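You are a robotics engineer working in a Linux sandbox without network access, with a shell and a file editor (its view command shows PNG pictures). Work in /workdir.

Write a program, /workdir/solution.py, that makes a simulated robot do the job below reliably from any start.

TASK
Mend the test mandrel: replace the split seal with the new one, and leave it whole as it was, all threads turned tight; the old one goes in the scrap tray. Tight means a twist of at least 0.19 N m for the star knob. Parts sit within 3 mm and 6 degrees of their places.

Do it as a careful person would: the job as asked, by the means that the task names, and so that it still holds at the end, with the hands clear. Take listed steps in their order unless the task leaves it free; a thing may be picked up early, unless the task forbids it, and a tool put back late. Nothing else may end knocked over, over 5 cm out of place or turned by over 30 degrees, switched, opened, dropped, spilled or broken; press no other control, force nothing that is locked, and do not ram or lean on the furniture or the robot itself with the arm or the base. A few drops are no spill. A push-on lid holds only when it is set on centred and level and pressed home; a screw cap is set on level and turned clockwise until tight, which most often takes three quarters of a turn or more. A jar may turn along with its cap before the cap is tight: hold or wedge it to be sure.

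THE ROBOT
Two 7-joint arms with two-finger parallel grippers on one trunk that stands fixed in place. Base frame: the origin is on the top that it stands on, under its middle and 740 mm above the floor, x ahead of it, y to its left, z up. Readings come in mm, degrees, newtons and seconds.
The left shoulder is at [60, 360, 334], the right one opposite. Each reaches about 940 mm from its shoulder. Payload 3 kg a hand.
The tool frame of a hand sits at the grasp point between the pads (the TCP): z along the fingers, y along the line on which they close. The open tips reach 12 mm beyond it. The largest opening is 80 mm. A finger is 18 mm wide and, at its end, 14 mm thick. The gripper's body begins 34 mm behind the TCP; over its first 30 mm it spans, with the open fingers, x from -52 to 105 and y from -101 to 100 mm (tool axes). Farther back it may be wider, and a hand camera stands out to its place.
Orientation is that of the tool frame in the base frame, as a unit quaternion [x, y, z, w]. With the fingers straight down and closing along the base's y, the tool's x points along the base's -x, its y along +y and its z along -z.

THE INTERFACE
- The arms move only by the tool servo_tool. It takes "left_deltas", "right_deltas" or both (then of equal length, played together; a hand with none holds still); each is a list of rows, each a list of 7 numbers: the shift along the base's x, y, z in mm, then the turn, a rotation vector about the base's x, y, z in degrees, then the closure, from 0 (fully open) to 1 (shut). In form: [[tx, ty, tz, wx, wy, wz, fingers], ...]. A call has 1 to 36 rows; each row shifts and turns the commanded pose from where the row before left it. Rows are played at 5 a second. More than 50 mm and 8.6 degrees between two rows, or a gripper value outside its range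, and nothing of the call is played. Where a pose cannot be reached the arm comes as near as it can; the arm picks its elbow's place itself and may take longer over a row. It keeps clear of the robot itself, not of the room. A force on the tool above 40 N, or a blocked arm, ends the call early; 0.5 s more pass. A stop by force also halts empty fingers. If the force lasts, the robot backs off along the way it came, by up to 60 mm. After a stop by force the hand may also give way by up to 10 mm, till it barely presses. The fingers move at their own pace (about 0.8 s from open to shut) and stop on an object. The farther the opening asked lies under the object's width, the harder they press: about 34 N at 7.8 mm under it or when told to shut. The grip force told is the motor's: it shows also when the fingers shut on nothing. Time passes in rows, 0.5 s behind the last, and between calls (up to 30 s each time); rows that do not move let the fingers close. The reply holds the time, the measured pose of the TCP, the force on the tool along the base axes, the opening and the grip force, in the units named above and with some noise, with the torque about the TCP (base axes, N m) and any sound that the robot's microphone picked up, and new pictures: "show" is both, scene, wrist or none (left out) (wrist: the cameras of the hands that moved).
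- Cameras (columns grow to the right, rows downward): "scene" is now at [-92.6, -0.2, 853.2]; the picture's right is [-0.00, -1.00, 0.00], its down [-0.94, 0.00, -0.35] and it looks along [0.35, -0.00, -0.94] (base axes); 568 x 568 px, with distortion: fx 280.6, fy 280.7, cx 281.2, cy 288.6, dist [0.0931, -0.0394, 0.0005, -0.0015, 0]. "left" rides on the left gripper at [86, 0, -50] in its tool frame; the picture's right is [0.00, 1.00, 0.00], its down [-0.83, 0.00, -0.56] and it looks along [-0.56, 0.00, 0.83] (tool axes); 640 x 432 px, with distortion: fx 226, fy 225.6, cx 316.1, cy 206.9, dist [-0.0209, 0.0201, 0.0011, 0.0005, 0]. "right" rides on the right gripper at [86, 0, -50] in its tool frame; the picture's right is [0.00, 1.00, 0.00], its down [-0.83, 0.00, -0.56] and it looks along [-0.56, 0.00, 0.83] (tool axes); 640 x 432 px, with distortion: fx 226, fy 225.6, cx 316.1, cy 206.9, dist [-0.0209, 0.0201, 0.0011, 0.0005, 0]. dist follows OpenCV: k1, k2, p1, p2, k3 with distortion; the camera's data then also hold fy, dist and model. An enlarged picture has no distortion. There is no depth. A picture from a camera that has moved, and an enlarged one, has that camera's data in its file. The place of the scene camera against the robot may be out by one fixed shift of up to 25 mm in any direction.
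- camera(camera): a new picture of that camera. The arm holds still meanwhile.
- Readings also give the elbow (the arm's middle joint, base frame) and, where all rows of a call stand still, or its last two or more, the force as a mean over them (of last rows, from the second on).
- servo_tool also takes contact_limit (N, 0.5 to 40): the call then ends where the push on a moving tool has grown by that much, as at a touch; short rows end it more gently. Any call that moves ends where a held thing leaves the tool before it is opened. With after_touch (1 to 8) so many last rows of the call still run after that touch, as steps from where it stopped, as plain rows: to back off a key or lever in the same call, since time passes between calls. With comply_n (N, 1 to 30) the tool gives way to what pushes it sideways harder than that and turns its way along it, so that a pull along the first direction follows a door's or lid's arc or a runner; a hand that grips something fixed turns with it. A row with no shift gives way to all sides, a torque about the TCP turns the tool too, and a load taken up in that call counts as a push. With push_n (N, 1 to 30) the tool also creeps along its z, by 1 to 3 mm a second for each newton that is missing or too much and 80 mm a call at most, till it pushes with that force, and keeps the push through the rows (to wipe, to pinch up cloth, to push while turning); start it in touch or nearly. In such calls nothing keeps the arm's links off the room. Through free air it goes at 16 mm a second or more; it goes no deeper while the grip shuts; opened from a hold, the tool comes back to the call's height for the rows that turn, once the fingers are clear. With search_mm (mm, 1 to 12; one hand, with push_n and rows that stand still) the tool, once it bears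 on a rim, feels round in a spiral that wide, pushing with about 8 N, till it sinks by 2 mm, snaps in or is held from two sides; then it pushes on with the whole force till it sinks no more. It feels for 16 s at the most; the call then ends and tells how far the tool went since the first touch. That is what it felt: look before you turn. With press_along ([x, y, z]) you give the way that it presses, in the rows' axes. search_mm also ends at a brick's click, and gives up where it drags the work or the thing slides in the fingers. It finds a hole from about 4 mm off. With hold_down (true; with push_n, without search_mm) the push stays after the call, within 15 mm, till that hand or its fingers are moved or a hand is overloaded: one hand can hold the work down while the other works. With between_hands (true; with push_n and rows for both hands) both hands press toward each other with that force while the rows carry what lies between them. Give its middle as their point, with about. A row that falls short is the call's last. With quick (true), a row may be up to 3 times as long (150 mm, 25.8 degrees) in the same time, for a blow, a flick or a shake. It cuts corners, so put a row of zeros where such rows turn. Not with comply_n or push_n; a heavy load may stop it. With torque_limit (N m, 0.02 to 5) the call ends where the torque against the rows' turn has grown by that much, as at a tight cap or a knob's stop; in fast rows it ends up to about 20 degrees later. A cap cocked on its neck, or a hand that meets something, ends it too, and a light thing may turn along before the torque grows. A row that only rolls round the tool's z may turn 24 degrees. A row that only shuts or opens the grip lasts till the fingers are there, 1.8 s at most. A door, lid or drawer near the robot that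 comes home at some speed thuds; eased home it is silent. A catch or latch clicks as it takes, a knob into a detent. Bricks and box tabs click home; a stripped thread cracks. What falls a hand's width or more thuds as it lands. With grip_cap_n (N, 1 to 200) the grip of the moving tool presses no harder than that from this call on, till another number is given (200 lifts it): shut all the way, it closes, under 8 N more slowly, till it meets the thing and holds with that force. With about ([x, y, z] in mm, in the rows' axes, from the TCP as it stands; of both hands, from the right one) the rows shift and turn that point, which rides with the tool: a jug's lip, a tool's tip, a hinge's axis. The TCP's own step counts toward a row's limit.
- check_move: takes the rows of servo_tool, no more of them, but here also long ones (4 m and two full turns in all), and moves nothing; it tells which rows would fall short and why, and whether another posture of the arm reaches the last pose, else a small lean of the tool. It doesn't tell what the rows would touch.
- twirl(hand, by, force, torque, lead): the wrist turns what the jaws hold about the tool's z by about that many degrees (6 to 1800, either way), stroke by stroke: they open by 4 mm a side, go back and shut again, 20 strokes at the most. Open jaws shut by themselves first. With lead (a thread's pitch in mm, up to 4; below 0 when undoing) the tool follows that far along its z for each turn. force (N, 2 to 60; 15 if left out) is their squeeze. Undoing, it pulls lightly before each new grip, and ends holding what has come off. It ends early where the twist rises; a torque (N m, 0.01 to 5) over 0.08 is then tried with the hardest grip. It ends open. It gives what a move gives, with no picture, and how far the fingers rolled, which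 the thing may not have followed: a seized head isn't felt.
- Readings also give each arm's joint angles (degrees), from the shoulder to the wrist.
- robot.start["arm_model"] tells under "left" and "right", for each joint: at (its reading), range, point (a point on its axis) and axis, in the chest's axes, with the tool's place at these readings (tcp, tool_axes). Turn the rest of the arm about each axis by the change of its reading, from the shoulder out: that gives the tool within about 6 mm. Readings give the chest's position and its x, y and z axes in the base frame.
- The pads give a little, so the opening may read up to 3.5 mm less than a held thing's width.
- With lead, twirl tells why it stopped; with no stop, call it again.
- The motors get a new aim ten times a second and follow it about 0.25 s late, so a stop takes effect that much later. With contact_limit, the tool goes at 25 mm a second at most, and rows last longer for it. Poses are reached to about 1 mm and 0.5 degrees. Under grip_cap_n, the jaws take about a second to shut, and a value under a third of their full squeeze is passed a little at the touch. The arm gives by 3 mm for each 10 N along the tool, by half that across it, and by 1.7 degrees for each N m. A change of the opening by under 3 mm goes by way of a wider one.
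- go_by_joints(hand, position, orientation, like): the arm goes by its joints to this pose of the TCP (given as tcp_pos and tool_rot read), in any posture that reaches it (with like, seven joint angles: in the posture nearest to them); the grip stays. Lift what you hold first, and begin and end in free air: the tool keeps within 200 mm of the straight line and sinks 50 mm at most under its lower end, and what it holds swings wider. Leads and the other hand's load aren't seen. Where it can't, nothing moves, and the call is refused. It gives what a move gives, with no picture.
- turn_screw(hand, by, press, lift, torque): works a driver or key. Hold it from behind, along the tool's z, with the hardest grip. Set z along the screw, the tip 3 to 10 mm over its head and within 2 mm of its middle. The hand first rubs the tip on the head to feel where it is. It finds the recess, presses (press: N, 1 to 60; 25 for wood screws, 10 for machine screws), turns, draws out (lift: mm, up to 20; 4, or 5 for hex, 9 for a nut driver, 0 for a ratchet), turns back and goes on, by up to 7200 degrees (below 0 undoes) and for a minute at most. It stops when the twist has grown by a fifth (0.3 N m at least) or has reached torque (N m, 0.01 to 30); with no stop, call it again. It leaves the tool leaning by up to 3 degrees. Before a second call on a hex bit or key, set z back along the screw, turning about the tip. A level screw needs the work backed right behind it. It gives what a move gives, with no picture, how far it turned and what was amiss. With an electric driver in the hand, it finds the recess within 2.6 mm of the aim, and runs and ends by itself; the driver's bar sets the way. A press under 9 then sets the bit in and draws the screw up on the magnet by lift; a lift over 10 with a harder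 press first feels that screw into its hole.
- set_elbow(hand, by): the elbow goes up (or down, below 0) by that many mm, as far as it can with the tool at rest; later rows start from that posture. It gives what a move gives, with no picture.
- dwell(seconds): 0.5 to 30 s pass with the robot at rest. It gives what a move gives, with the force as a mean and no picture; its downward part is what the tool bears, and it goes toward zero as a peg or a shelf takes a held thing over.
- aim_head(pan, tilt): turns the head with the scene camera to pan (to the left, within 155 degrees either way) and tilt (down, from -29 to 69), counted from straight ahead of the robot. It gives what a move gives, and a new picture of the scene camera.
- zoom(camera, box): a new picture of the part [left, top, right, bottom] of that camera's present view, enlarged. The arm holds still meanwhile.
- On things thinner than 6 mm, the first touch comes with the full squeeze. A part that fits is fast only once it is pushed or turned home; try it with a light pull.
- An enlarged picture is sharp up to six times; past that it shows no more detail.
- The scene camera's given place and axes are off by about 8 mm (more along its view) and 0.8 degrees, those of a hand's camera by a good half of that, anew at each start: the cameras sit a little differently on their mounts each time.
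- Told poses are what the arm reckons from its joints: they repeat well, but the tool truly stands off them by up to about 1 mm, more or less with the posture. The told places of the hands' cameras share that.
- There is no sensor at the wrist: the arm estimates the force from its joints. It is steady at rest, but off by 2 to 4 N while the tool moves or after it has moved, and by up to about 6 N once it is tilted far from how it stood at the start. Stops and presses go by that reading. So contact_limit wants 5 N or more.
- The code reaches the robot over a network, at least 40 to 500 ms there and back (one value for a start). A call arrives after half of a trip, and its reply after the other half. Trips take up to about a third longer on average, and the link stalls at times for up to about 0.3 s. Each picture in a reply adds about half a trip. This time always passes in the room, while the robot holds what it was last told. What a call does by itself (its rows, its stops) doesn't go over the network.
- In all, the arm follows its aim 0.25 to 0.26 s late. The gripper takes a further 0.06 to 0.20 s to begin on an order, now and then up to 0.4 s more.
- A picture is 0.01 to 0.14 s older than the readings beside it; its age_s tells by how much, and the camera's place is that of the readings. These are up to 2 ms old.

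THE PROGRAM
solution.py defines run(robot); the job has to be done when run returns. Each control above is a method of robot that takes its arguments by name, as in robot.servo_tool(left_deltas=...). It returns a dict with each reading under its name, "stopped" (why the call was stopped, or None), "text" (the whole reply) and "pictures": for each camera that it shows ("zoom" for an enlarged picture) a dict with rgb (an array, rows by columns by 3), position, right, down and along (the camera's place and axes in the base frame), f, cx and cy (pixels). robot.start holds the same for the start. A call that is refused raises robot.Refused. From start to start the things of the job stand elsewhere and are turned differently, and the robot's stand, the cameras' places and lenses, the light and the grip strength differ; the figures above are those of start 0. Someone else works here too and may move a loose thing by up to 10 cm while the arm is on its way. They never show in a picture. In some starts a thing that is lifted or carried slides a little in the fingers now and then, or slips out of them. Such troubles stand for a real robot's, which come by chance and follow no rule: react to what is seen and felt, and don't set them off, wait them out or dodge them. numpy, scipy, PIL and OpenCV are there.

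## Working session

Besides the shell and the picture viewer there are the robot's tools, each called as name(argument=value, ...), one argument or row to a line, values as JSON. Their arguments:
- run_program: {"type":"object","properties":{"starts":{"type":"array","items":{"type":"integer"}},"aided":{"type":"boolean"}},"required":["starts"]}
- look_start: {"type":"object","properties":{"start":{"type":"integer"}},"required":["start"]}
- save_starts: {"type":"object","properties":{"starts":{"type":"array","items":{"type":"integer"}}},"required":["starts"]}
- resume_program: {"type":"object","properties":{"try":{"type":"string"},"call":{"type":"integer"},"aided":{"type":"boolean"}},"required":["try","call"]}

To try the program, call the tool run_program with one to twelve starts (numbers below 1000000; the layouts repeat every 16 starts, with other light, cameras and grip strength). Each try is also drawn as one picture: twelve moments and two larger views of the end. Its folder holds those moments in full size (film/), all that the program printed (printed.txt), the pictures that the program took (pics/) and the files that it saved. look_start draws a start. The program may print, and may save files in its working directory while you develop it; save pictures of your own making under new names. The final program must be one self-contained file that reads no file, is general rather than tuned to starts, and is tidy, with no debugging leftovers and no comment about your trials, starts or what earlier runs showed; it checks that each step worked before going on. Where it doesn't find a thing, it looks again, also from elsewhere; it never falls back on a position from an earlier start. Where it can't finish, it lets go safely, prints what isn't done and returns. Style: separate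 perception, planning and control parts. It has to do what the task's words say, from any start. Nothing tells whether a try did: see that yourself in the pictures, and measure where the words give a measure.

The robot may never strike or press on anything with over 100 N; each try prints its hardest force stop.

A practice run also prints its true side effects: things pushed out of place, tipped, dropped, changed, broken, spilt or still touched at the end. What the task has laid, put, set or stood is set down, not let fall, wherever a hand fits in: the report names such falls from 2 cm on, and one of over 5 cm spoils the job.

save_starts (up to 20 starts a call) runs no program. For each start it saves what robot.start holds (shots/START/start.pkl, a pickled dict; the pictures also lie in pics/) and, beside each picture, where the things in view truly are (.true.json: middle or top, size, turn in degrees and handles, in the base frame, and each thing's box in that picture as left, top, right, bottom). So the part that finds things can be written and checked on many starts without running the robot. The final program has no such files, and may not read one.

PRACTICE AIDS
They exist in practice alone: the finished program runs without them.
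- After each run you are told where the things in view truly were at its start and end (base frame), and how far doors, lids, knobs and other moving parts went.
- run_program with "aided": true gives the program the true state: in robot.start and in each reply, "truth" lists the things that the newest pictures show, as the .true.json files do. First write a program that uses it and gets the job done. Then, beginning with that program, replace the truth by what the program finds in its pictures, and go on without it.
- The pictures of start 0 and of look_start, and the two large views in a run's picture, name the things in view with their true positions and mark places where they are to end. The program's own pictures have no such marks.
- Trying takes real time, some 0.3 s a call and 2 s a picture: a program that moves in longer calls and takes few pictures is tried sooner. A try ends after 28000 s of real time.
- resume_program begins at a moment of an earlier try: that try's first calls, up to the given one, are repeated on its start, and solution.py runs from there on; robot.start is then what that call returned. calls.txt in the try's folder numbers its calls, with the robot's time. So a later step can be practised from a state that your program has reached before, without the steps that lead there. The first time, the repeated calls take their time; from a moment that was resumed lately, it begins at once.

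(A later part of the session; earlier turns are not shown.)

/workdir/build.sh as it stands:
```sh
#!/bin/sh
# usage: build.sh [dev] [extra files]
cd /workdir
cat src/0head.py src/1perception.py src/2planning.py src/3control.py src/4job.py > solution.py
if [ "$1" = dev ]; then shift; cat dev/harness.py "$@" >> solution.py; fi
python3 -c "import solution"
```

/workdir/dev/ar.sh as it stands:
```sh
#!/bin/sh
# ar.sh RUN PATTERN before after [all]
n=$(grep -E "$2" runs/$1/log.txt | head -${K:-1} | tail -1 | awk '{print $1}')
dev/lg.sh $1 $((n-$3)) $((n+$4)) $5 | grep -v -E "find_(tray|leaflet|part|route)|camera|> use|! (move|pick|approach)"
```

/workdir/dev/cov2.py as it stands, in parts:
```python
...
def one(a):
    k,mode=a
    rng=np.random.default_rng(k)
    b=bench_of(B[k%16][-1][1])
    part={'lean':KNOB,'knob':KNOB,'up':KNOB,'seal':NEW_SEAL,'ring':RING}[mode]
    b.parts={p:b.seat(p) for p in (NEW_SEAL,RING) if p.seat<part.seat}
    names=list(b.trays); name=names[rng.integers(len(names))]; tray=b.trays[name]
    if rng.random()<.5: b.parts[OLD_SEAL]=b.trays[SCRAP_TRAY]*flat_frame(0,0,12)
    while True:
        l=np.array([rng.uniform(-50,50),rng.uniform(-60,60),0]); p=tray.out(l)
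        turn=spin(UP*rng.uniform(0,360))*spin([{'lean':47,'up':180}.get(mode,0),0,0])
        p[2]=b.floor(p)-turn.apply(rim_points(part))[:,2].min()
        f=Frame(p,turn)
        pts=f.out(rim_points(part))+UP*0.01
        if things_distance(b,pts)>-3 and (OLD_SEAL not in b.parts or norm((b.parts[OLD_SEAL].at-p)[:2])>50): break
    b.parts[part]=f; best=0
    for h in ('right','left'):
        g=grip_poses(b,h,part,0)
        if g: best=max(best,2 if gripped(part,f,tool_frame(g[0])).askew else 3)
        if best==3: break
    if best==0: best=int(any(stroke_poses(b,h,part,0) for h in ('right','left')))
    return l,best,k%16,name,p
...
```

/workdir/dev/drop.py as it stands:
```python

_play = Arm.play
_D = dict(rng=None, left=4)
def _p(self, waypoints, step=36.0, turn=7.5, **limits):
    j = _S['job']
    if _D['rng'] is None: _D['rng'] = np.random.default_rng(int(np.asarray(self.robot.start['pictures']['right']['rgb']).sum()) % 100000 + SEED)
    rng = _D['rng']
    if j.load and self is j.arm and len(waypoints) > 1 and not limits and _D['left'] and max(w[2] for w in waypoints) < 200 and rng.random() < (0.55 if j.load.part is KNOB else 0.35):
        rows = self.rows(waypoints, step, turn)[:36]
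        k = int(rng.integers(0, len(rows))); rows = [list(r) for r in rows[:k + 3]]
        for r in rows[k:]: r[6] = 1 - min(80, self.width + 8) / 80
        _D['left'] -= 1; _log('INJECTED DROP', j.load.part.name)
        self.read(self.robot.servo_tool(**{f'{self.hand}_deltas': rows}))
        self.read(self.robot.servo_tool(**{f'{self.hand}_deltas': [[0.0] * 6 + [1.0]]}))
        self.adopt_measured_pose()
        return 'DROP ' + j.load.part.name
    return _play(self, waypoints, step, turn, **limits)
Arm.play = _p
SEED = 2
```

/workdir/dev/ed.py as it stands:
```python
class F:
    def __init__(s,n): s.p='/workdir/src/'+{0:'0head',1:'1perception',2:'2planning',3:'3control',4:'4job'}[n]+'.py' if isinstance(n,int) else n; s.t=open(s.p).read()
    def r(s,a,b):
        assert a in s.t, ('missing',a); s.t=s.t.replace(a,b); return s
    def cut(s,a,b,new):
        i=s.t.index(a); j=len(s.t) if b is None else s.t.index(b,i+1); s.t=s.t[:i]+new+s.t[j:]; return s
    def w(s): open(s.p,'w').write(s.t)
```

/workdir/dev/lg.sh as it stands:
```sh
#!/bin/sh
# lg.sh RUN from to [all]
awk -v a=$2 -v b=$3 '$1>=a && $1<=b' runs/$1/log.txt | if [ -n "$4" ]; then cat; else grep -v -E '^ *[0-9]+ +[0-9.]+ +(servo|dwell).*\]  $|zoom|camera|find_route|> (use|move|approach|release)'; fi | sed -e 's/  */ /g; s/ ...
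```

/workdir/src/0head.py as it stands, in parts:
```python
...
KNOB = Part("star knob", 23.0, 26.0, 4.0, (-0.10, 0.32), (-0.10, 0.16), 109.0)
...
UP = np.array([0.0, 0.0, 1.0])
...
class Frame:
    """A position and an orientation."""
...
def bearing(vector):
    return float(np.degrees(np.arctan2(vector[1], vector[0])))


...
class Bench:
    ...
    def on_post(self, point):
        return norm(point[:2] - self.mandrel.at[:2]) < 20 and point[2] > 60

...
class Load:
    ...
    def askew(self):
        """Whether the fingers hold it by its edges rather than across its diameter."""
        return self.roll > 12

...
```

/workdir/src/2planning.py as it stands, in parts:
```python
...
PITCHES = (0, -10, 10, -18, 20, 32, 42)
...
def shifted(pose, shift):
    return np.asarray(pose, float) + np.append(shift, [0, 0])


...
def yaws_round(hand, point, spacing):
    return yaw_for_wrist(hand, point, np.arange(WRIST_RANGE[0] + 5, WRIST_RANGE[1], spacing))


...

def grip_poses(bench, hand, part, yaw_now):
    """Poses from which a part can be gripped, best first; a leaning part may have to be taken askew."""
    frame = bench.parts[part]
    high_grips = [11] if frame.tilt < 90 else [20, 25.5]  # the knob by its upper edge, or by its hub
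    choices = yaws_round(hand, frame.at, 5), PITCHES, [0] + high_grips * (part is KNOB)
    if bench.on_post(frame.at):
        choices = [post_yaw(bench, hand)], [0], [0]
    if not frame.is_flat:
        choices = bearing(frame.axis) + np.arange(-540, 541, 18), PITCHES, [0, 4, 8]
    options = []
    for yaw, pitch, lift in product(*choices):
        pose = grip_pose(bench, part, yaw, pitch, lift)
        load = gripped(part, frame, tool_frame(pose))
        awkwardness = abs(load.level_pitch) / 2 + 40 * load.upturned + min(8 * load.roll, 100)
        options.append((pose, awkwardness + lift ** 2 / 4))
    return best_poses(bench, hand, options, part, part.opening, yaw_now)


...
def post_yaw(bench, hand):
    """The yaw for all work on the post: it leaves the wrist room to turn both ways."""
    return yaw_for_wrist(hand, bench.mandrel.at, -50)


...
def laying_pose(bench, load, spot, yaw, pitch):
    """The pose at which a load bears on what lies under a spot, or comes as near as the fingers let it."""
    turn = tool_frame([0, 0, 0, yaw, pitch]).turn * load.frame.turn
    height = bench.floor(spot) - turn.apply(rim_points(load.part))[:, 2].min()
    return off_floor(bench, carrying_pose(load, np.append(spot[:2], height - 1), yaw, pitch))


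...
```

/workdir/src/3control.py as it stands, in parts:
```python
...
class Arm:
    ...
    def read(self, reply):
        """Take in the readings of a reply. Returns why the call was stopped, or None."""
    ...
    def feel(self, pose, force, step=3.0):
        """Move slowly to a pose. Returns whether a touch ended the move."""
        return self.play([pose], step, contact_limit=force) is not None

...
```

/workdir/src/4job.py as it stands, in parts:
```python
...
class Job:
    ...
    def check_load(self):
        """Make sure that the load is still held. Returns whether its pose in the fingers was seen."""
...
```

```bash
cd /workdir && python3 - <<'E'
exec(open('/workdir/dev/ed.py').read())
F(2).cut('''def grip_poses(bench''','''    options = []
    for yaw, pitch, lift''','''def grip_lifts(part, frame):
    """By how much a grip may be raised to clear what stands beside a part."""
    if not frame.is_flat:
        return [0, 4, 8, 12]
    if part is KNOB:  # by its upper edge or, if it is upside down, by its hub
        return [0, 11, 15.8] if frame.tilt < 90 else [0, 20, 25.5]
    return [0]


def grip_poses(bench, hand, part, yaw_now):
    """Poses from which a part can be gripped, best first; a leaning part may have to be taken askew."""
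    frame = bench.parts[part]
    yaws = yaws_round(hand, frame.at, 5) if frame.is_flat else bearing(frame.axis) + np.arange(-540, 541, 18)
    choices = yaws, PITCHES, grip_lifts(part, frame)
    if bench.on_post(frame.at):
        choices = [post_yaw(bench, hand)], [0], [0]
''').r('''    yaws = yaws_round(hand, frame.at, 5) if frame.is_flat else bearing(frame.axis) + np.arange(-540, 541, 18)
    choices = yaws, PITCHES, grip_lifts(part, frame)
''','''    leaning_yaws = bearing(frame.axis) + np.arange(-540, 541, 18)
    choices = yaws_round(hand, frame.at, 5) if frame.is_flat else leaning_yaws, PITCHES, grip_lifts(part, frame)
''').r('''    leaning_yaws = bearing(frame.axis) + np.arange(-540, 541, 18)
    choices = yaws_round(hand, frame.at, 5) if frame.is_flat else leaning_yaws, PITCHES, grip_lifts(part, frame)
    if bench.on_post(frame.at):
        choices = [post_yaw(bench, hand)], [0], [0]
''','''    if not frame.is_flat:
        choices = bearing(frame.axis) + np.arange(-540, 541, 18), PITCHES, grip_lifts(part, frame)
    elif bench.on_post(frame.at):
        choices = [post_yaw(bench, hand)], [0], [0]
    else:
        choices = yaws_round(hand, frame.at, 5), PITCHES, grip_lifts(part, frame)
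''').w()
F('/workdir/dev/cov2.py').r("        f=Frame(p,turn)\n","        p[2]+=1.8*(mode=='up'); f=Frame(p,turn)\n").w()
E
awk 'length>108' src/*.py; sed -n '/^def grip_lifts/,/^def dips/p' src/2planning.py; time python3 dev/cov2.py 48 up,knob,lean; cat dev/mkresume.py; cat dev/xp.py
```

```text
def grip_lifts(part, frame):
    """By how much a grip may be raised to clear what stands beside a part."""
    if not frame.is_flat:
        return [0, 4, 8, 12]
    if part is KNOB:  # by its upper edge or, if it is upside down, by its hub
        return [0, 11, 15.8] if frame.tilt < 90 else [0, 20, 25.5]
    return [0]


def grip_poses(bench, hand, part, yaw_now):
    """Poses from which a part can be gripped, best first; a leaning part may have to be taken askew."""
    frame = bench.parts[part]
    if not frame.is_flat:
        choices = bearing(frame.axis) + np.arange(-540, 541, 18), PITCHES, grip_lifts(part, frame)
    elif bench.on_post(frame.at):
        choices = [post_yaw(bench, hand)], [0], [0]
    else:
        choices = yaws_round(hand, frame.at, 5), PITCHES, grip_lifts(part, frame)
    options = []
    for yaw, pitch, lift in product(*choices):
        pose = grip_pose(bench, part, yaw, pitch, lift)
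        load = gripped(part, frame, tool_frame(pose))
        awkwardness = abs(load.level_pitch) / 2 + 40 * load.upturned + min(8 * load.roll, 100)
        options.append((pose, awkwardness + lift ** 2 / 4))
    return best_poses(bench, hand, options, part, part.opening, yaw_now)


def dips_into_hole(frame, pose):
up [ 0  0  0 48] 67 []
knob [ 0  0  0 48] 64 []
lean [ 1  0  6 41] 39 [(6, 'seal', [-28.0, 36.0], [177.0, 454.0])]
# mkresume.py RUN CALL FIRST_STEP  -> dev/res.py (append after harness): restores the job's beliefs
import sys,pickle,glob,base64
run,call,step=sys.argv[1],int(sys.argv[2]),int(sys.argv[3])
f=open(f'runs/{run}/states.pkl','rb'); st=None
while True:
    try: n,s=pickle.load(f)
    except EOFError: break
    if n<=call: st=s
cast={}
for p in sorted(glob.glob(f'runs/{run}/p*.pkl')):
    d=pickle.load(open(p,'rb')); cast[d['state']['hand']]=d['cast']
s0=pickle.load(open('shots/0/start.pkl','rb'))
blob=base64.b64encode(pickle.dumps((st,cast,s0['arm_model']))).decode()
open('dev/res.py','w').write(f'''
import base64 as _b64
_ST,_CAST,_AM=_pk.loads(_b64.b64decode("{blob}"))
def _FR(t): return None if t is None else Frame(np.array(t[0]),Rotation.from_quat(t[1]))
def _fake(robot):
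    robot.start.setdefault("arm_model",_AM)
    robot.start["pictures"]={{h:dict(rgb=np.ones((432,640,3))*(130*_CAST.get(h,np.ones(3))*GRIPPER_COLOUR-8),f=226,cx=316.1,cy=206.9) for h in SIDE}}
_init2=Job.__init__
def _i2(self,robot):
    _fake(robot); _init2(self,robot); BY={{p.name:p for p in PARTS}}
    if _ST["hand"]!=self.arm.hand: self.arm,self.idle=self.idle,self.arm
    for a in (self.arm,self.idle): a.mount,a.calibrated,a.facing=_ST["arms"][a.hand]
    self.bench=Bench(_FR(_ST["mandrel"]),_FR(_ST["leaflet"]),{{k.replace("_"," "):_FR(_ST[k]) for k in ("scrap_tray","seal_tray") if _ST[k]}},{{BY[k]:_FR(v) for k,v in _ST["parts"].items()}})
    if _ST["load"] and self.arm.squeeze>3 and self.arm.width>5: self.load=Load(BY[_ST["load"][0]],_FR(_ST["load"][1])); self.arm.closure=1.0
Job.__init__=_i2
_steps=Job.steps
Job.steps=lambda self:_steps(self)[{step}:]
''')

_gp = grip_poses
def grip_poses(bench, hand, part, yaw_now):
    g = _gp(bench, hand, part, yaw_now)
    if part is KNOB and bench.parts[part].tilt < 3:
        want = [20, 10, -10, -18][int(abs(_S['job'].arm.robot.start['right_tcp_pos'][0]) * 10) % 4]
        g.sort(key=lambda p: p[4] != want)
    return g
real	2m52.036s
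user	5m31.018s
sys	0m0.308s
```

```bash
cd /workdir && python3 - <<'E'
exec(open('/workdir/dev/ed.py').read())
F(2).r("awkwardness + lift ** 2 / 4","awkwardness + lift ** 3 / 16").w()
E
python3 dev/mkresume.py 033_start120 288 6; ./build.sh dev dev/res.py; sed -n 286,290p runs/033_start120/calls.txt | cut -c1-150
```

```text
286 649.5 s servo_tool
287 649.6 s zoom
288 650.3 s check_move
289 653.3 s servo_tool
290 653.4 s check_move
```

resume_program(
  try="033_start120",
  call=288,
)

```text
start 120: the program ran to its end; ended at 1018 s after 122 calls; force stops 0; side effects: none; picture: runs/034_start120/film.png
truly, at the start (base frame, mm): distance sleeve middle [195.0, -20.0, 45.0], turned -90.0 degrees; backing ring middle [195.0, -20.0, 60.0], turned -90.0 degrees; seal middle [176.0, 174.0, 12.0], turned 152.0 degrees; pressure ring middle [195.0, -20.0, 88.0], turned -90.0 degrees; star knob middle [195.0, -20.0, 109.0], turned -90.0 degrees; split seal middle [195.0, -20.0, 73.0], turned -90.0 degrees; scrap top [195.0, -270.0, 4.0], turned -90.0 degrees; mandrel leaflet middle [465.0, 21.0, 133.0], turned -86.0 degrees; scrap tray middle [195.0, -270.0, 11.0], turned -90.0 degrees
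truly, at the end (base frame, mm): distance sleeve middle [195.0, -20.0, 45.0], turned -90.0 degrees; backing ring middle [195.0, -20.0, 60.0], turned -90.0 degrees; seal middle [195.0, -20.0, 73.0], turned -90.0 degrees; pressure ring middle [195.0, -20.0, 88.0], turned 125.0 degrees; star knob middle [195.0, -20.0, 109.0], turned -50.0 degrees; split seal middle [192.0, -273.0, 12.0], turned -113.0 degrees; scrap top [195.0, -270.0, 4.0], turned -90.0 degrees; mandrel leaflet middle [467.0, 21.0, 133.0], turned -87.0 degrees; seal tray middle [191.0, 217.0, 11.0], turned -62.0 degrees
The mandrel is mended.
calls 122 t 1017.6 real 246
```

```bash
cd /workdir && W=150 dev/lg.sh 034_start120 1 122 | grep -v -E "find_(tray|leaflet)|go_by" | head -60
```

```text
 3 653.4 = fit_on_post (star knob) (<[193. -16.7 109. ] tilt 0.0 head -6>, 0.15) 
 6 657.4 = fit_on_post (star knob) (<[190.6 -18.1 109.1] tilt 0.0 head -3>, 0.22) 
 11 665.7 = find_part (split seal) <[187.3 -273.5 12. ] tilt 0.0 head 0> 
 12 665.7 = fit_lying (star knob) (<[234.6 197.6 17. ] tilt 180.0 head 2>, 0.97) 
 12 665.7 > pick (star knob, [194.3 -19.3 109. ])
 12 665.7 > withdraw ()
 17 679.7 > withdraw ()
 25 701.7 = find_part (split seal) None 
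 25 701.7 = find_part (star knob) <[235.3 197.9 16.9] tilt 180.0 head 2> 
 27 703.8 = fit_lying (star knob) (<[235.8 198.3 16.8] tilt 180.0 head 1>, 0.96) 
 27 703.8 = approach (star knob, function, 53.00) [235.8 198.3 36.7 -2.4 0. ] 
 33 713.1 > turn_over ()
 34 713.1 = fit_held (star knob) (<[-0. 0.4 19.3] tilt 1.7 head 176>, 0.90) world <[235.9 197.8 59.1] tilt 178.0 head 1> 
 34 713.1 > withdraw ()
 51 735.6 = fit_held (star knob) (<[0.2 0.6 21.4] tilt 2.3 head 168>, 0.94) world <[272. 12.6 533.7] tilt 1.5 head -21> 
 75 779.8 > screw_on ()
 75 779.8 > lower_onto_post (118.50)
 78 784.4 = sight_axis () [194.8 -19.3 0. ] 
 79 784.4 = fit_held (star knob) (<[1.2 -0.6 5.3] tilt 179.3 head 103>, 0.95) world <[194.2 -18.4 149. ] tilt 2.2 head -44> 
 82 789.7 servo l 10 {'cl': 7} [194.6 -20.9 123.8] [-120.5 0.3 0.2] F [0.9 -2.1 4.2] Tz 0.13 w 44.2 29.6 q [92 1 -22 156 0 24 -50] stopped in row 9 (l
 83 819.6 twirl l 0 {'by': 360, 'force': 25, 'lead': 1.5, 'torque': 0.30400000000000005} [195.2 -20. 121.7] [-120.7 1.4 0.4] F [-0.3 -0.8 2.8] Tz -0.0
 85 851.3 twirl l 0 {'by': 360, 'force': 25, 'lead': 1.5, 'torque': 0.30400000000000005} [194.8 -20.3 119.6] [-120.6 -0.3 0.8] F [-0.3 -0.7 2.4] Tz -0
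 87 882.7 twirl l 0 {'by': 360, 'force': 25, 'lead': 1.5, 'torque': 0.30400000000000005} [195. -20. 118.2] [-120.5 0.4 0.4] F [-0.3 1. 2.1] Tz -0.02 w
 89 913.8 twirl l 0 {'by': 360, 'force': 25, 'lead': 1.5, 'torque': 0.30400000000000005} [194.9 -19.8 116.8] [-121. 0.1 -0.4] F [-1.9 0.3 1.9] Tz -0.0
 91 945.1 twirl l 0 {'by': 360, 'force': 25, 'lead': 1.5, 'torque': 0.30400000000000005} [194.7 -20.2 115.3] [-120.9 0.5 0.5] F [0.7 -1.2 1.6] Tz -0.0
 93 976.6 twirl l 0 {'by': 360, 'force': 25, 'lead': 1.5, 'torque': 0.30400000000000005} [195.1 -19.8 113.8] [-120.8 0.7 0.1] F [-0.9 0. 2.9] Tz -0.1 
 95 990.4 twirl l 0 {'by': 360, 'force': 25, 'lead': 1.5, 'torque': 0.30400000000000005} [195.6 -19.4 113.5] [-130.7 -0.3 0.1] F [-2. -0.4 2.6] Tz -0.
 109 1004.3 = bears_twist (0.19) True 
 112 1006.7 = fit_on_post (star knob) (<[194.2 -19.5 108.7] tilt 0.0 head 10>, 1.00) 
 112 1006.7 > check_trays ()
 112 1006.7 > survey ((), dict)
 118 1014.2 = find_part (split seal) <[190.6 -270.5 11.9] tilt 0.0 head -9> 
 118 1014.2 > check_scrap ()
 121 1017.6 = find_part (split seal) <[190.3 -269.1 12. ] tilt 0.0 head -19> 
 122 1017.6 = fit_lying (split seal) (<[191.5 -268.9 12. ] tilt 0.1 head -18>, 1.00) 
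 122 1017.6 > withdraw ()
```

```bash
cd /workdir && cat > dev/xlift.py <<'E'

_gl = grip_lifts
def grip_lifts(part, frame):
    l = _gl(part, frame)
    return l[-1:] if part is KNOB else l
E
sed -i 's/^SEED = .*/SEED = 5/' dev/drop.py; ./build.sh dev dev/xlift.py dev/drop.py
```

```text
(no output)
```

run_program(
  starts=[0,2,5,8,10,12,13,15],
  aided=true,
)

```text
start 0: the program ran to its end; ended at 1103 s after 610 calls; force stops 2, the hardest at 40 N; side effects: none; picture: runs/035_start0/film.png
truly, at the start (base frame, mm): seal middle [67.0, 168.0, 8.0], turned 25.0 degrees; pressure ring middle [195.0, 80.0, 88.0], turned -90.0 degrees; star knob middle [195.0, 80.0, 109.0], turned -90.0 degrees; split seal middle [195.0, 80.0, 73.0], turned -90.0 degrees; scrap top [195.0, -170.0, 4.0], turned -90.0 degrees; mandrel leaflet middle [396.0, -28.0, 133.0], turned -92.0 degrees
truly, at the end (base frame, mm): distance sleeve middle [195.0, 80.0, 45.0], turned -90.0 degrees; backing ring middle [195.0, 80.0, 60.0], turned -90.0 degrees; seal middle [195.0, 80.0, 73.0], turned -162.0 degrees; pressure ring middle [195.0, 80.0, 88.0], turned -96.0 degrees; star knob middle [189.0, -39.0, 22.0], turned 44.0 degrees; split seal middle [195.0, -170.0, 12.0], turned -117.0 degrees; scrap top [195.0, -170.0, 4.0], turned -90.0 degrees; mandrel leaflet middle [396.0, -28.0, 133.0], turned -92.0 degrees; scrap tray middle [195.0, -170.0, 11.0], turned -90.0 degrees
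Trouble: the right arm was stopped: DROP star knob.
Trouble: the right arm was stopped: DROP star knob.
Trouble: the right arm was stopped: DROP new seal.
Trouble: the right arm was stopped: DROP new seal.
Trouble: the star knob did not get down to its spot.
Trouble: the star knob did not get down to its spot.
Trouble: the star knob did not get down to its spot.
Trouble: the star knob did not get down to its spot.
Trouble: the star knob did not get down to its spot.
Trouble: the star knob did not get down to its spot.
Trouble: the star knob did not get down to its spot.
Trouble: the star knob did not get down to its spot.
Trouble: the star knob did not get down to its spot.
Trouble: the star knob did not get down to its spot.
Not done: screw the star knob on tight; see that the trays stand where they stood; see that the split seal still lies in the scrap tray.
calls 610 t 1102.5 real 932

start 2: the program ran to its end; ended at 1145 s after 480 calls; force stops 0; side effects: tm split seal was dropped, not set down; picture: runs/035_start2/film.png
truly, at the start (base frame, mm): distance sleeve middle [195.0, 80.0, 45.0], turned -90.0 degrees; backing ring middle [195.0, 80.0, 60.0], turned -90.0 degrees; seal middle [334.0, 93.0, 8.0], turned -49.0 degrees; pressure ring middle [195.0, 80.0, 88.0], turned -90.0 degrees; star knob middle [195.0, 80.0, 109.0], turned -90.0 degrees; split seal middle [195.0, 80.0, 73.0], turned -90.0 degrees; scrap top [195.0, -170.0, 4.0], turned -90.0 degrees; mandrel leaflet middle [502.0, 197.0, 133.0], turned -94.0 degrees
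truly, at the end (base frame, mm): distance sleeve middle [195.0, 80.0, 45.0], turned -90.0 degrees; backing ring middle [195.0, 80.0, 60.0], turned -90.0 degrees; seal middle [195.0, 80.0, 73.0], turned 108.0 degrees; pressure ring middle [195.0, 80.0, 88.0], turned -95.0 degrees; star knob middle [195.0, 80.0, 109.0], turned 91.0 degrees; split seal middle [191.0, -171.0, 12.0], turned -107.0 degrees; scrap top [193.0, -170.0, 4.0], turned -90.0 degrees; scrap tray middle [193.0, -170.0, 11.0], turned -90.0 degrees
Trouble: the right arm was stopped: DROP star knob.
Trouble: the left arm was stopped: DROP split seal.
Trouble: the left arm was stopped: DROP split seal.
Trouble: the split seal is not where it was.
Trouble: the right arm was stopped: DROP new seal.
The mandrel is mended.
calls 480 t 1143.3 real 829

start 5: the program ran to its end; ended at 1024 s after 380 calls; force stops 2, the hardest at 40 N; side effects: none; picture: runs/035_start5/film.png
truly, at the start (base frame, mm): distance sleeve middle [195.0, 80.0, 45.0], turned -90.0 degrees; backing ring middle [195.0, 80.0, 60.0], turned -90.0 degrees; seal middle [317.0, 205.0, 8.0], turned 48.0 degrees; pressure ring middle [195.0, 80.0, 88.0], turned -90.0 degrees; star knob middle [195.0, 80.0, 109.0], turned -90.0 degrees; split seal middle [195.0, 80.0, 73.0], turned -90.0 degrees; mandrel leaflet middle [481.0, 138.0, 133.0], turned -90.0 degrees
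truly, at the end (base frame, mm): seal middle [195.0, 80.0, 73.0], turned 170.0 degrees; pressure ring middle [195.0, 80.0, 88.0], turned -90.0 degrees; star knob middle [195.0, 80.0, 108.0], turned -108.0 degrees; split seal middle [197.0, -170.0, 12.0], turned -107.0 degrees; scrap top [195.0, -170.0, 4.0], turned -90.0 degrees; mandrel leaflet middle [481.0, 138.0, 133.0], turned -90.0 degrees; scrap tray middle [195.0, -170.0, 11.0], turned -90.0 degrees
Trouble: the right arm was stopped: DROP star knob.
Trouble: the right arm was stopped: DROP star knob.
Trouble: the right arm was stopped: DROP star knob.
The mandrel is mended.
calls 380 t 1022.9 real 690

start 8: the program ran to its end; ended at 1311 s after 513 calls; force stops 0; side effects: none; picture: runs/035_start8/film.png
truly, at the start (base frame, mm): seal middle [176.0, 174.0, 12.0], turned 152.0 degrees; pressure ring middle [195.0, -20.0, 88.0], turned -90.0 degrees; star knob middle [195.0, -20.0, 109.0], turned -90.0 degrees; split seal middle [195.0, -20.0, 73.0], turned -90.0 degrees; scrap top [195.0, -270.0, 4.0], turned -90.0 degrees; mandrel leaflet middle [465.0, 21.0, 133.0], turned -86.0 degrees; scrap tray middle [195.0, -270.0, 11.0], turned -90.0 degrees
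truly, at the end (base frame, mm): distance sleeve middle [195.0, -20.0, 45.0], turned -90.0 degrees; seal middle [195.0, -20.0, 73.0], turned -98.0 degrees; pressure ring middle [195.0, -20.0, 88.0], turned -90.0 degrees; star knob middle [195.0, -20.0, 109.0], turned -85.0 degrees; split seal middle [196.0, -271.0, 12.0], turned -112.0 degrees; scrap top [195.0, -270.0, 4.0], turned -90.0 degrees; mandrel leaflet middle [465.0, 21.0, 133.0], turned -86.0 degrees
Trouble: the right arm was stopped: DROP star knob.
Trouble: the star knob did not come along.
Trouble: the star knob is not where it was.
Trouble: the left arm was stopped: DROP split seal.
Trouble: the right arm was stopped: DROP new seal.
Trouble: the right arm was stopped: DROP star knob.
The mandrel is mended.
calls 513 t 1309.1 real 862

start 10: the program ran to its end; ended at 1068 s after 379 calls; force stops 0; side effects: none; picture: runs/035_start10/film.png
truly, at the start (base frame, mm): seal middle [240.0, 307.0, 12.0], turned -93.0 degrees; pressure ring middle [195.0, 30.0, 88.0], turned -90.0 degrees; star knob middle [195.0, 30.0, 109.0], turned -90.0 degrees; split seal middle [195.0, 30.0, 73.0], turned -90.0 degrees; scrap top [195.0, -220.0, 4.0], turned -90.0 degrees; mandrel leaflet middle [393.0, -37.0, 133.0], turned -90.0 degrees; seal tray middle [266.0, 290.0, 11.0], turned -117.0 degrees
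truly, at the end (base frame, mm): seal middle [195.0, 30.0, 73.0], turned -112.0 degrees; pressure ring middle [195.0, 30.0, 88.0], turned -85.0 degrees; star knob middle [195.0, 30.0, 109.0], turned -140.0 degrees; split seal middle [197.0, -215.0, 12.0], turned -104.0 degrees; scrap top [195.0, -220.0, 4.0], turned -90.0 degrees; mandrel leaflet middle [393.0, -37.0, 133.0], turned -90.0 degrees
Trouble: the right arm was stopped: DROP star knob.
Trouble: the right arm was stopped: DROP star knob.
The mandrel is mended.
calls 379 t 1066.4 real 707

start 12: the program ran to its end; ended at 785 s after 248 calls; force stops 0; side effects: none; picture: runs/035_start12/film.png
truly, at the start (base frame, mm): distance sleeve middle [195.0, -20.0, 45.0], turned -90.0 degrees; backing ring middle [195.0, -20.0, 60.0], turned -90.0 degrees; seal middle [33.0, 200.0, 8.0], turned -113.0 degrees; pressure ring middle [195.0, -20.0, 88.0], turned -90.0 degrees; star knob middle [195.0, -20.0, 109.0], turned -90.0 degrees; split seal middle [195.0, -20.0, 73.0], turned -90.0 degrees; scrap top [195.0, -270.0, 4.0], turned -90.0 degrees; mandrel leaflet middle [470.0, -69.0, 133.0], turned -82.0 degrees; scrap tray middle [195.0, -270.0, 11.0], turned -90.0 degrees
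truly, at the end (base frame, mm): distance sleeve middle [195.0, -20.0, 45.0], turned -90.0 degrees; backing ring middle [195.0, -20.0, 60.0], turned -90.0 degrees; seal middle [195.0, -20.0, 73.0], turned -83.0 degrees; pressure ring middle [195.0, -20.0, 88.0], turned 39.0 degrees; star knob middle [195.0, -20.0, 109.0], turned -80.0 degrees; split seal middle [193.0, -269.0, 12.0], turned -109.0 degrees; scrap top [195.0, -270.0, 4.0], turned -90.0 degrees; mandrel leaflet middle [470.0, -69.0, 133.0], turned -82.0 degrees
Trouble: the right arm was stopped: DROP pressure ring.
The mandrel is mended.
calls 248 t 784.2 real 505

start 13: the program ran to its end; ended at 976 s after 663 calls; force stops 0; side effects: none; picture: runs/035_start13/film.png
truly, at the start (base frame, mm): seal middle [213.0, 327.0, 12.0], turned -115.0 degrees; pressure ring middle [195.0, 80.0, 88.0], turned -90.0 degrees; star knob middle [195.0, 80.0, 109.0], turned -90.0 degrees; split seal middle [195.0, 80.0, 73.0], turned -90.0 degrees; scrap top [195.0, -170.0, 4.0], turned -90.0 degrees; mandrel leaflet middle [483.0, 173.0, 133.0], turned -89.0 degrees; seal tray middle [252.0, 336.0, 11.0], turned -105.0 degrees
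truly, at the end (base frame, mm): seal middle [213.0, 328.0, 12.0], turned -115.0 degrees; pressure ring middle [195.0, 80.0, 88.0], turned -90.0 degrees; star knob middle [122.0, 280.0, 13.0], turned -97.0 degrees; split seal middle [195.0, 80.0, 73.0], turned -90.0 degrees; scrap top [195.0, -170.0, 4.0], turned -90.0 degrees; scrap tray middle [195.0, -170.0, 11.0], turned -90.0 degrees; mandrel leaflet middle [487.0, 174.0, 133.0], turned -88.0 degrees
Trouble: the right arm was stopped: DROP star knob.
Trouble: the star knob is not where it was laid.
Trouble: the right arm was stopped: DROP star knob.
Trouble: the right arm was stopped: DROP star knob.
Trouble: no hand gets at the star knob.
Trouble: no hand gets at the star knob.
Trouble: no hand gets at the star knob.
Trouble: no hand gets at the star knob.
Trouble: no hand gets at the star knob.
Trouble: no hand gets at the star knob.
Not done: take off the star knob; take off the pressure ring; lay the split seal in the scrap tray; fit the new seal; refit the pressure ring; screw the star knob on tight; see that the trays stand where they stood; see that the split seal still lies in the scrap tray.
calls 663 t 975.6 real 819

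start 15: the program ran to its end; ended at 1024 s after 403 calls; force stops 0; side effects: none; picture: runs/035_start15/film.png
truly, at the start (base frame, mm): distance sleeve middle [195.0, 80.0, 45.0], turned -90.0 degrees; backing ring middle [195.0, 80.0, 60.0], turned -90.0 degrees; seal middle [98.0, 189.0, 8.0], turned 22.0 degrees; pressure ring middle [195.0, 80.0, 88.0], turned -90.0 degrees; star knob middle [195.0, 80.0, 109.0], turned -90.0 degrees; split seal middle [195.0, 80.0, 73.0], turned -90.0 degrees; scrap top [195.0, -170.0, 4.0], turned -90.0 degrees; mandrel leaflet middle [462.0, 86.0, 133.0], turned -93.0 degrees; scrap tray middle [195.0, -170.0, 11.0], turned -90.0 degrees
truly, at the end (base frame, mm): distance sleeve middle [195.0, 80.0, 45.0], turned -90.0 degrees; backing ring middle [195.0, 80.0, 60.0], turned -90.0 degrees; seal middle [195.0, 80.0, 73.0], turned 169.0 degrees; pressure ring middle [195.0, 80.0, 88.0], turned -90.0 degrees; star knob middle [195.0, 80.0, 109.0], turned -145.0 degrees; split seal middle [196.0, -170.0, 12.0], turned -107.0 degrees; scrap top [195.0, -170.0, 4.0], turned -90.0 degrees; mandrel leaflet middle [462.0, 86.0, 133.0], turned -93.0 degrees; scrap tray middle [195.0, -170.0, 11.0], turned -90.0 degrees
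Trouble: the right arm was stopped: DROP star knob.
Trouble: the right arm was stopped: DROP new seal.
Trouble: the right arm was stopped: DROP star knob.
The mandrel is mended.
calls 403 t 1022.4 real 689
```

```bash
cd /workdir && W=200 dev/ar.sh 035_start0 "lay_down the star knob did not get down" 16 22 all | cut -c1-210; grep -H "passed its limit" runs/035*/log.txt | sed -e 's/  */ /g' | cut -c1-200
```

```text
 415 854.6 servo r 16 [206.6 -52. 144.8] [115.4 -10.1 -0. ] F [0.4 0.8 0.9] Tz -0.01 w 80.0 0.1 q [86 -15 -26 170 6 18 -60] 
 416 854.6 = fit_lying (star knob) (<[195.2 -41. 17.4] tilt 48.7 head 88>, 0.93) TRUE [195.0, -42.0, 17.0] tilt 48
 417 858.8 servo r 2 [200.7 -41.3 74.1] [115.6 -10.1 -0.1] F [1.9 0.9 2.3] Tz 0.16 w 80.0 0.1 q [110 8 -34 161 67 11 -105] 
 418 858.8 = fit_lying (star knob) (<[195.2 -41. 17.4] tilt 48.4 head 88>, 0.98) TRUE [195.0, -42.0, 17.0] tilt 48
 418 858.8 = approach (star knob, function, 53.00) [199.3 -40.5 33.1 115.5 -10. ] TRUE [195.0, -42.0, 17.0] tilt 48
 419 862.5 servo r 1 [200.8 -41.4 74.2] [115.6 -10.1 -0. ] F [2.1 1.2 1.6] Tz 0.1 w 53.0 0.0 q [110 8 -34 162 67 11 -105] 
 420 863.7 servo r 2 [200.8 -41.4 56.1] [115.6 -10. -0.1] F [1.7 1.5 1.8] Tz 0.18 w 53.0 0.0 q [111 13 -33 158 80 13 -116] 
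 421 864.7 servo r 1 [199.4 -40.3 56.2] [115.6 -10.1 -0. ] F [1.7 1.9 0.6] Tz 0.08 w 53.0 0.1 q [111 13 -33 158 80 13 -115] 
 422 867.1 servo r 8 {'cl': 8} [199.3 -40.2 31.6] [115.6 -10.1 -0. ] F [1. 1.4 3. ] Tz 0.04 w 53.0 0.0 q [108 20 -30 155 91 15 -125] 
 423 868.5 servo r 1 [201. -40. 36.9] [115.6 -10.2 -0.6] F [3.2 0.7 13.7] Tz -0.11 w 24.9 33.8 q [109 18 -30 155 90 14 -125] 
 424 871.1 servo r 9 {'cl': 22} [199.4 -40.8 73.9] [115.6 -10. 0.1] F [1.1 0.6 -0.7] Tz -0.12 w 13.8 34.0 q [111 8 -35 161 68 12 -105] 
 424 871.1 > screw_on ()
 424 871.1 > lower_onto_post (118.50)
 424 871.1 ! lower_onto_post the star knob lies too askew in the fingers
 424 871.1 ! screw_on the star knob lies too askew in the fingers
 424 871.1 > lay_down (function)
 426 878.1 servo r 17 [177.4 -49.2 144.1] [-137.2 8.5 0. ] F [2.5 1.7 0.9] Tz 0.1 w 13.8 33.9 q [96 -17 -35 171 -40 20 -124] 
 428 880.2 servo r 2 [185.7 -41.9 77.3] [-137.2 8.5 0. ] F [0.9 0.9 1.3] Tz -0.19 w 13.8 34.3 q [96 5 -34 168 -36 0 -125] 
 429 880.2 = fit_held (star knob) (<[3.2 2.5 21. ] tilt 99.7 head -143>, 0.47) world <[192. -39.5 57. ] tilt 74.8 head -173> TRUE [192.0, -43.0, 54.0] tilt 87
 430 885.2 servo r 8 {'cl': 8} [185.3 -41.6 46.3] [-137.2 8.5 0. ] F [0.6 0.4 2.5] Tz -0.01 w 13.6 34.5 q [94 14 -32 166 -35 -8 -124] stopped in row 8 (right hand): TOUCH
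 431 886.6 servo r 10 {'cl': 6} [185.2 -41.7 46.3] [-137.1 8.5 0. ] F [0.9 1.2 1. ] Tz 0.09 w 13.6 33.8 q [94 14 -32 166 -35 -8 -124] stopped in row 3 (right hand): TOUCH
 431 886.6 ! lay_down the star knob did not get down to its spot
 431 886.6 > back_off ()
 432 887.9 dwell r 0 {'seconds': 0.5} [185.3 -41.7 46.3] [-137.1 8.5 0. ] F [0.8 1.4 0.5] Tz 0.06 w 13.6 33.8 q [94 14 -32 166 -35 -8 -124] 
 433 889.9 servo r 6 [185.5 -41.9 88.1] [-137.2 8.5 0. ] F [1.4 0.6 -1.7] Tz -0.06 w 13.6 34.3 q [95 2 -34 168 -37 3 -125] 
 433 889.9 > move (star knob, method)
 433 889.9 > screw_on ()
 433 889.9 > lower_onto_post (118.50)
 433 889.9 ! lower_onto_post the star knob lies too askew in the fingers
 433 889.9 ! screw_on the star knob lies too askew in the fingers
 433 889.9 > lay_down (function)
 435 893.4 servo r 3 [176.9 -48.2 144.9] [-137.1 8.5 0. ] F [1.6 1.9 -1.4] Tz -0.06 w 13.8 33.8 q [94 -17 -32 171 -38 20 -125] 
 437 895.8 servo r 2 [184.7 -41.5 77.9] [-137.1 8.5 -0.1] F [1.2 1.4 1. ] Tz 0.11 w 13.6 33.5 q [94 5 -32 168 -38 0 -123] 
 438 895.8 = fit_held (star knob) (<[0.6 2.9 29.1] tilt 136.3 head -137>, 0.45) world <[190.2 -40.3 49.2] tilt 42.5 head 176> TRUE [191.0, -42.0, 54.0] tilt 88
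 439 900.8 servo r 8 {'cl': 8} [184.6 -40.8 46.4] [-137.2 8.5 0. ] F [0.8 2.1 1.2] Tz -0.19 w 13.6 33.9 q [95 15 -32 166 -38 -8 -121] stopped in row 8 (right hand): TOUCH
 440 902.2 servo r 10 {'cl': 6} [184.6 -40.8 46.4] [-137.1 8.5 0. ] F [1.2 2.6 1.1] Tz 0.05 w 13.6 33.6 q [95 15 -32 166 -38 -8 -121] stopped in row 3 (right hand): TOUCH
 440 902.2 ! lay_down the star knob did not get down to its spot
 440 902.2 > back_off ()
 441 903.5 dwell r 0 {'seconds': 0.5} [184.6 -40.8 46.4] [-137.1 8.5 0. ] F [1.2 2.7 0.8] Tz 0.05 w 13.6 34.2 q [95 15 -32 166 -38 -8 -121] 
 442 905.5 servo r 6 [184.8 -41.1 88.4] [-137.2 8.5 -0.1] F [3.1 1.5 -1.9] Tz -0.02 w 13.6 34.3 q [92 2 -30 168 -37 3 -124] 
 442 905.5 > lay_down (function)
 444 911.5 servo r 13 [178.1 189.5 144.4] [-128.2 8.7 -0.1] F [1.1 1.2 0.6] Tz 0.04 w 13.6 34.2 q [106 18 -27 130 10 26 -159] 
 446 913.5 servo r 2 [185.1 197.3 76.9] [-128.2 8.7 -0.1] F [1.6 0. 1.7] Tz 0.03 w 13.6 34.2 q [101 29 -21 127 18 19 -165] 
 447 913.5 = fit_held (star knob) (<[-1.2 3.3 26.9] tilt 100.4 head -143>, 0.49) world <[189.4 197.5 50.2] tilt 73.9 head -164> TRUE [191.0, 197.0, 53.0] tilt 88
 448 918.7 servo r 8 {'cl': 8} [184.9 198.2 46.4] [-128.2 8.8 -0. ] F [1.7 0.7 0.7] Tz 0.06 w 13.6 33.9 q [98 33 -18 126 18 16 -166] stopped in row 8 (right hand): TOUCH
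 449 920.4 servo r 10 {'cl': 6} [184.7 197.8 46.4] [-128.2 8.7 -0.1] F [1.8 1.1 0.3] Tz 0.0 w 13.6 34.0 q [98 33 -18 126 18 16 -166] stopped in row 4 (right hand): TOUCH
 449 920.4 ! lay_down the star knob did not get down to its spot
 449 920.4 > back_off ()
 450 921.6 dwell r 0 {'seconds': 0.5} [184.7 197.9 46.4] [-128.2 8.7 -0.1] F [1.6 1.3 0.1] Tz 0.1 w 13.6 34.1 q [98 33 -18 126 18 16 -166] 
 451 923.6 servo r 6 [184.5 197.2 88. ] [-128.1 8.4 0.1] F [1.3 1.2 -1.6] Tz 0.07 w 13.6 34.1 q [100 27 -21 128 14 20 -162] 
 451 923.6 > lay_down (function)
 452 923.6 check right hand would fall short: row 6, 7 (row 6: the arm would meet the robot's body; short by 40.0 mm and 0.0 degrees; no clear posture reaches the last pose from here; it does with the
 453 923.6 check right hand would fall short: row 8, 9 (row 8: the arm would meet the robot's body; short by 40.0 mm and 0.0 degrees; no clear posture reaches the last pose from here; it does with the
runs/035_start0/log.txt: 559 1047.2 servo r 8 {'contact_limit': 8} [195.3 -38.9 46.3] [42.9 8.5 -0.3] F [2.7 1.8 0.9] Tz -0.07 w 13.6 34.6 q [117 17 -42 156 41 24 -7] stopped in row 8 (right hand): th
runs/035_start0/log.txt: 605 1095.0 servo r 15 {'contact_limit': 7} [195.7 -39.8 46.3] [42.8 8.7 0.1] F [2. 0.8 1.6] Tz -0.05 w 13.6 33.8 q [114 16 -40 156 40 24 -7] stopped in row 10 (right hand): th
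runs/035_start5/log.txt: 355 976.7 twirl r 0 {'by': 360, 'force': 25, 'lead': 1.5, 'torque': 0.30400000000000005} [194.6 80.4 112.5] [116. 0.4 0.3] F [2.3 0.1 0.1] Tz -0.06 w 44.3 27.2 q [ 32 13 38 14
runs/035_start5/log.txt: 358 986.6 twirl r 0 {'by': 360, 'force': 25, 'lead': 1.5, 'torque': 0.30400000000000005} [194.8 80.5 113.5] [115.7 -0.4 -0. ] F [ 1.1 -1.8 2.8] Tz -0.07 w 44.3 27.5 q [ 32 12 
```

```bash
cd /workdir && grep -E "INJECTED|fit_lying \(star|fit_held|! (move)|= approach" runs/035_start13/log.txt | sed -e 's/  */ /g' | cut -c1-190 | head -40
```

```text
 26 42.3 = approach (star knob, function, 53.00) [195.2 79. 112.8 122.9 0. ] TRUE [195.0, 80.0, 109.0] tilt 0
 46 263.8 INJECTED DROP star knob
 48 268.9 ! move the right arm was stopped: DROP star knob
 62 290.2 = fit_lying (star knob) (<[375.3 85.6 22.7] tilt 89.7 head -39>, 0.95) TRUE [375.0, 89.0, 23.0] tilt 90
 65 300.7 = fit_lying (star knob) (<[376.4 87.9 22.5] tilt 89.3 head -37>, 0.88) TRUE [375.0, 89.0, 23.0] tilt 90
 67 304.9 = fit_lying (star knob) (<[375.6 87.3 22.9] tilt 90.6 head -40>, 0.76) TRUE [375.0, 89.0, 23.0] tilt 90
 70 311.2 = fit_lying (star knob) (<[374.1 87.3 23.2] tilt 89.2 head -38>, 0.73) TRUE [375.0, 89.0, 23.0] tilt 90
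 72 317.2 = approach (star knob, function, 53.00) [372. 82.9 34.9 177.2 42. ] TRUE [375.0, 89.0, 23.0] tilt 90
 85 336.0 = fit_held (star knob) (<[-8.9 -1.5 15.2] tilt 88.3 head 32>, 0.47) world <[197.4 199.2 59.7] tilt 82.6 head -12> TRUE [201.0, 198.0, 59.0] tilt 83
 91 345.6 = fit_lying (star knob) (<[198.7 198.1 22.5] tilt 77.6 head 47>, 0.52) TRUE [185.0, 188.0, 23.0] tilt 90
 94 351.5 = fit_lying (star knob) (<[191.8 197.1 20. ] tilt 86.2 head 7>, 0.52) TRUE [185.0, 188.0, 23.0] tilt 90
 96 357.4 ! move the star knob is not where it was laid
 118 396.5 = fit_lying (star knob) (<[185.4 186.6 20.8] tilt 89.9 head 24>, 0.95) TRUE [185.0, 188.0, 23.0] tilt 90
 121 404.3 = fit_lying (star knob) (<[184.3 186.7 22.8] tilt 95.3 head 23>, 0.85) TRUE [185.0, 188.0, 23.0] tilt 90
 123 408.8 = fit_lying (star knob) (<[184.3 185.9 22. ] tilt 84.0 head 23>, 0.82) TRUE [185.0, 188.0, 23.0] tilt 90
 123 408.8 = approach (star knob, function, 53.00) [186.6 180.8 34. 23.5 42. ] TRUE [185.0, 188.0, 23.0] tilt 90
 136 420.4 INJECTED DROP star knob
 138 428.0 ! move the right arm was stopped: DROP star knob
 160 460.2 = fit_lying (star knob) (<[235.9 225.3 22.2] tilt 142.1 head 76>, 0.76) TRUE [234.0, 228.0, 23.0] tilt 90
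 161 460.2 = fit_lying (star knob) (<[-154.3 287.4 13. ] tilt 0.0 head -0>, 0.29) TRUE [234.0, 228.0, 23.0] tilt 90
 162 460.2 = fit_lying (star knob) (<[55.4 -9.1 18.4] tilt 62.0 head -87>, 0.54) TRUE [234.0, 228.0, 23.0] tilt 90
 166 470.9 = fit_lying (star knob) (<[234.9 226.3 21.9] tilt 91.4 head 38>, 0.88) TRUE [234.0, 228.0, 23.0] tilt 90
 169 483.2 = fit_lying (star knob) (<[234.9 225.6 21.9] tilt 77.4 head 36>, 0.81) TRUE [234.0, 228.0, 23.0] tilt 90
 171 488.4 = fit_lying (star knob) (<[234.2 226.2 21.6] tilt 91.4 head 37>, 0.73) TRUE [234.0, 228.0, 23.0] tilt 90
 174 494.6 = fit_lying (star knob) (<[233.9 226.7 21.1] tilt 88.6 head 39>, 0.96) TRUE [234.0, 228.0, 23.0] tilt 90
 176 500.4 = approach (star knob, function, 53.00) [237.3 222.3 33. 253.9 20. ] TRUE [234.0, 228.0, 23.0] tilt 90
 183 510.0 INJECTED DROP star knob
 185 515.2 ! move the right arm was stopped: DROP star knob
 207 553.5 = fit_lying (star knob) (<[124. 277.8 13. ] tilt 180.0 head 23>, 0.89) TRUE [122.0, 280.0, 13.0] tilt 180
 276 600.8 ! move no hand gets at the star knob
 295 642.0 = fit_lying (star knob) (<[124. 277.6 13. ] tilt 180.0 head 22>, 0.90) TRUE [122.0, 280.0, 13.0] tilt 180
 353 671.6 ! move no hand gets at the star knob
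 372 712.4 = fit_lying (star knob) (<[124. 277.7 13. ] tilt 180.0 head -37>, 0.89) TRUE [122.0, 280.0, 13.0] tilt 180
 430 742.2 ! move no hand gets at the star knob
 449 783.9 = fit_lying (star knob) (<[123.9 277.7 13. ] tilt 180.0 head 23>, 0.84) TRUE [122.0, 280.0, 13.0] tilt 180
 507 814.8 ! move no hand gets at the star knob
 526 856.7 = fit_lying (star knob) (<[123.9 278. 13. ] tilt 180.0 head 23>, 0.89) TRUE [122.0, 280.0, 13.0] tilt 180
 584 885.9 ! move no hand gets at the star knob
 603 927.9 = fit_lying (star knob) (<[124. 277.7 13. ] tilt 180.0 head -37>, 0.87) TRUE [122.0, 280.0, 13.0] tilt 180
 661 958.8 ! move no hand gets at the star knob
```

```bash
cd /workdir && python3 - <<'E'
exec(open('/workdir/dev/ed.py').read())
F(4).r('''        self.check_load()
        goal = laying_pose(self.bench, self.load, spot, *goal[3:])
        arm.feel(shifted(goal, UP * 6), 8, step=5.0)
        arm.feel(goal, 6, step=1.2)
        if not arm.holding or arm.tool.at[2] > goal[2] + 8:
''','''        doubt = 6.0 if self.check_load() else part.radius  # by how much it may touch down early
        goal = laying_pose(self.bench, self.load, spot, *goal[3:])
        arm.feel(shifted(goal, UP * doubt), 8, step=5.0)
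        arm.feel(goal, 6, step=1.2)
        if not arm.holding or arm.tool.at[2] > goal[2] + doubt + 2:
''').w()
E
sed -i 's/^SEED = .*/SEED = 6/' dev/drop.py; ./build.sh dev dev/drop.py
```

```text
(no output)
```

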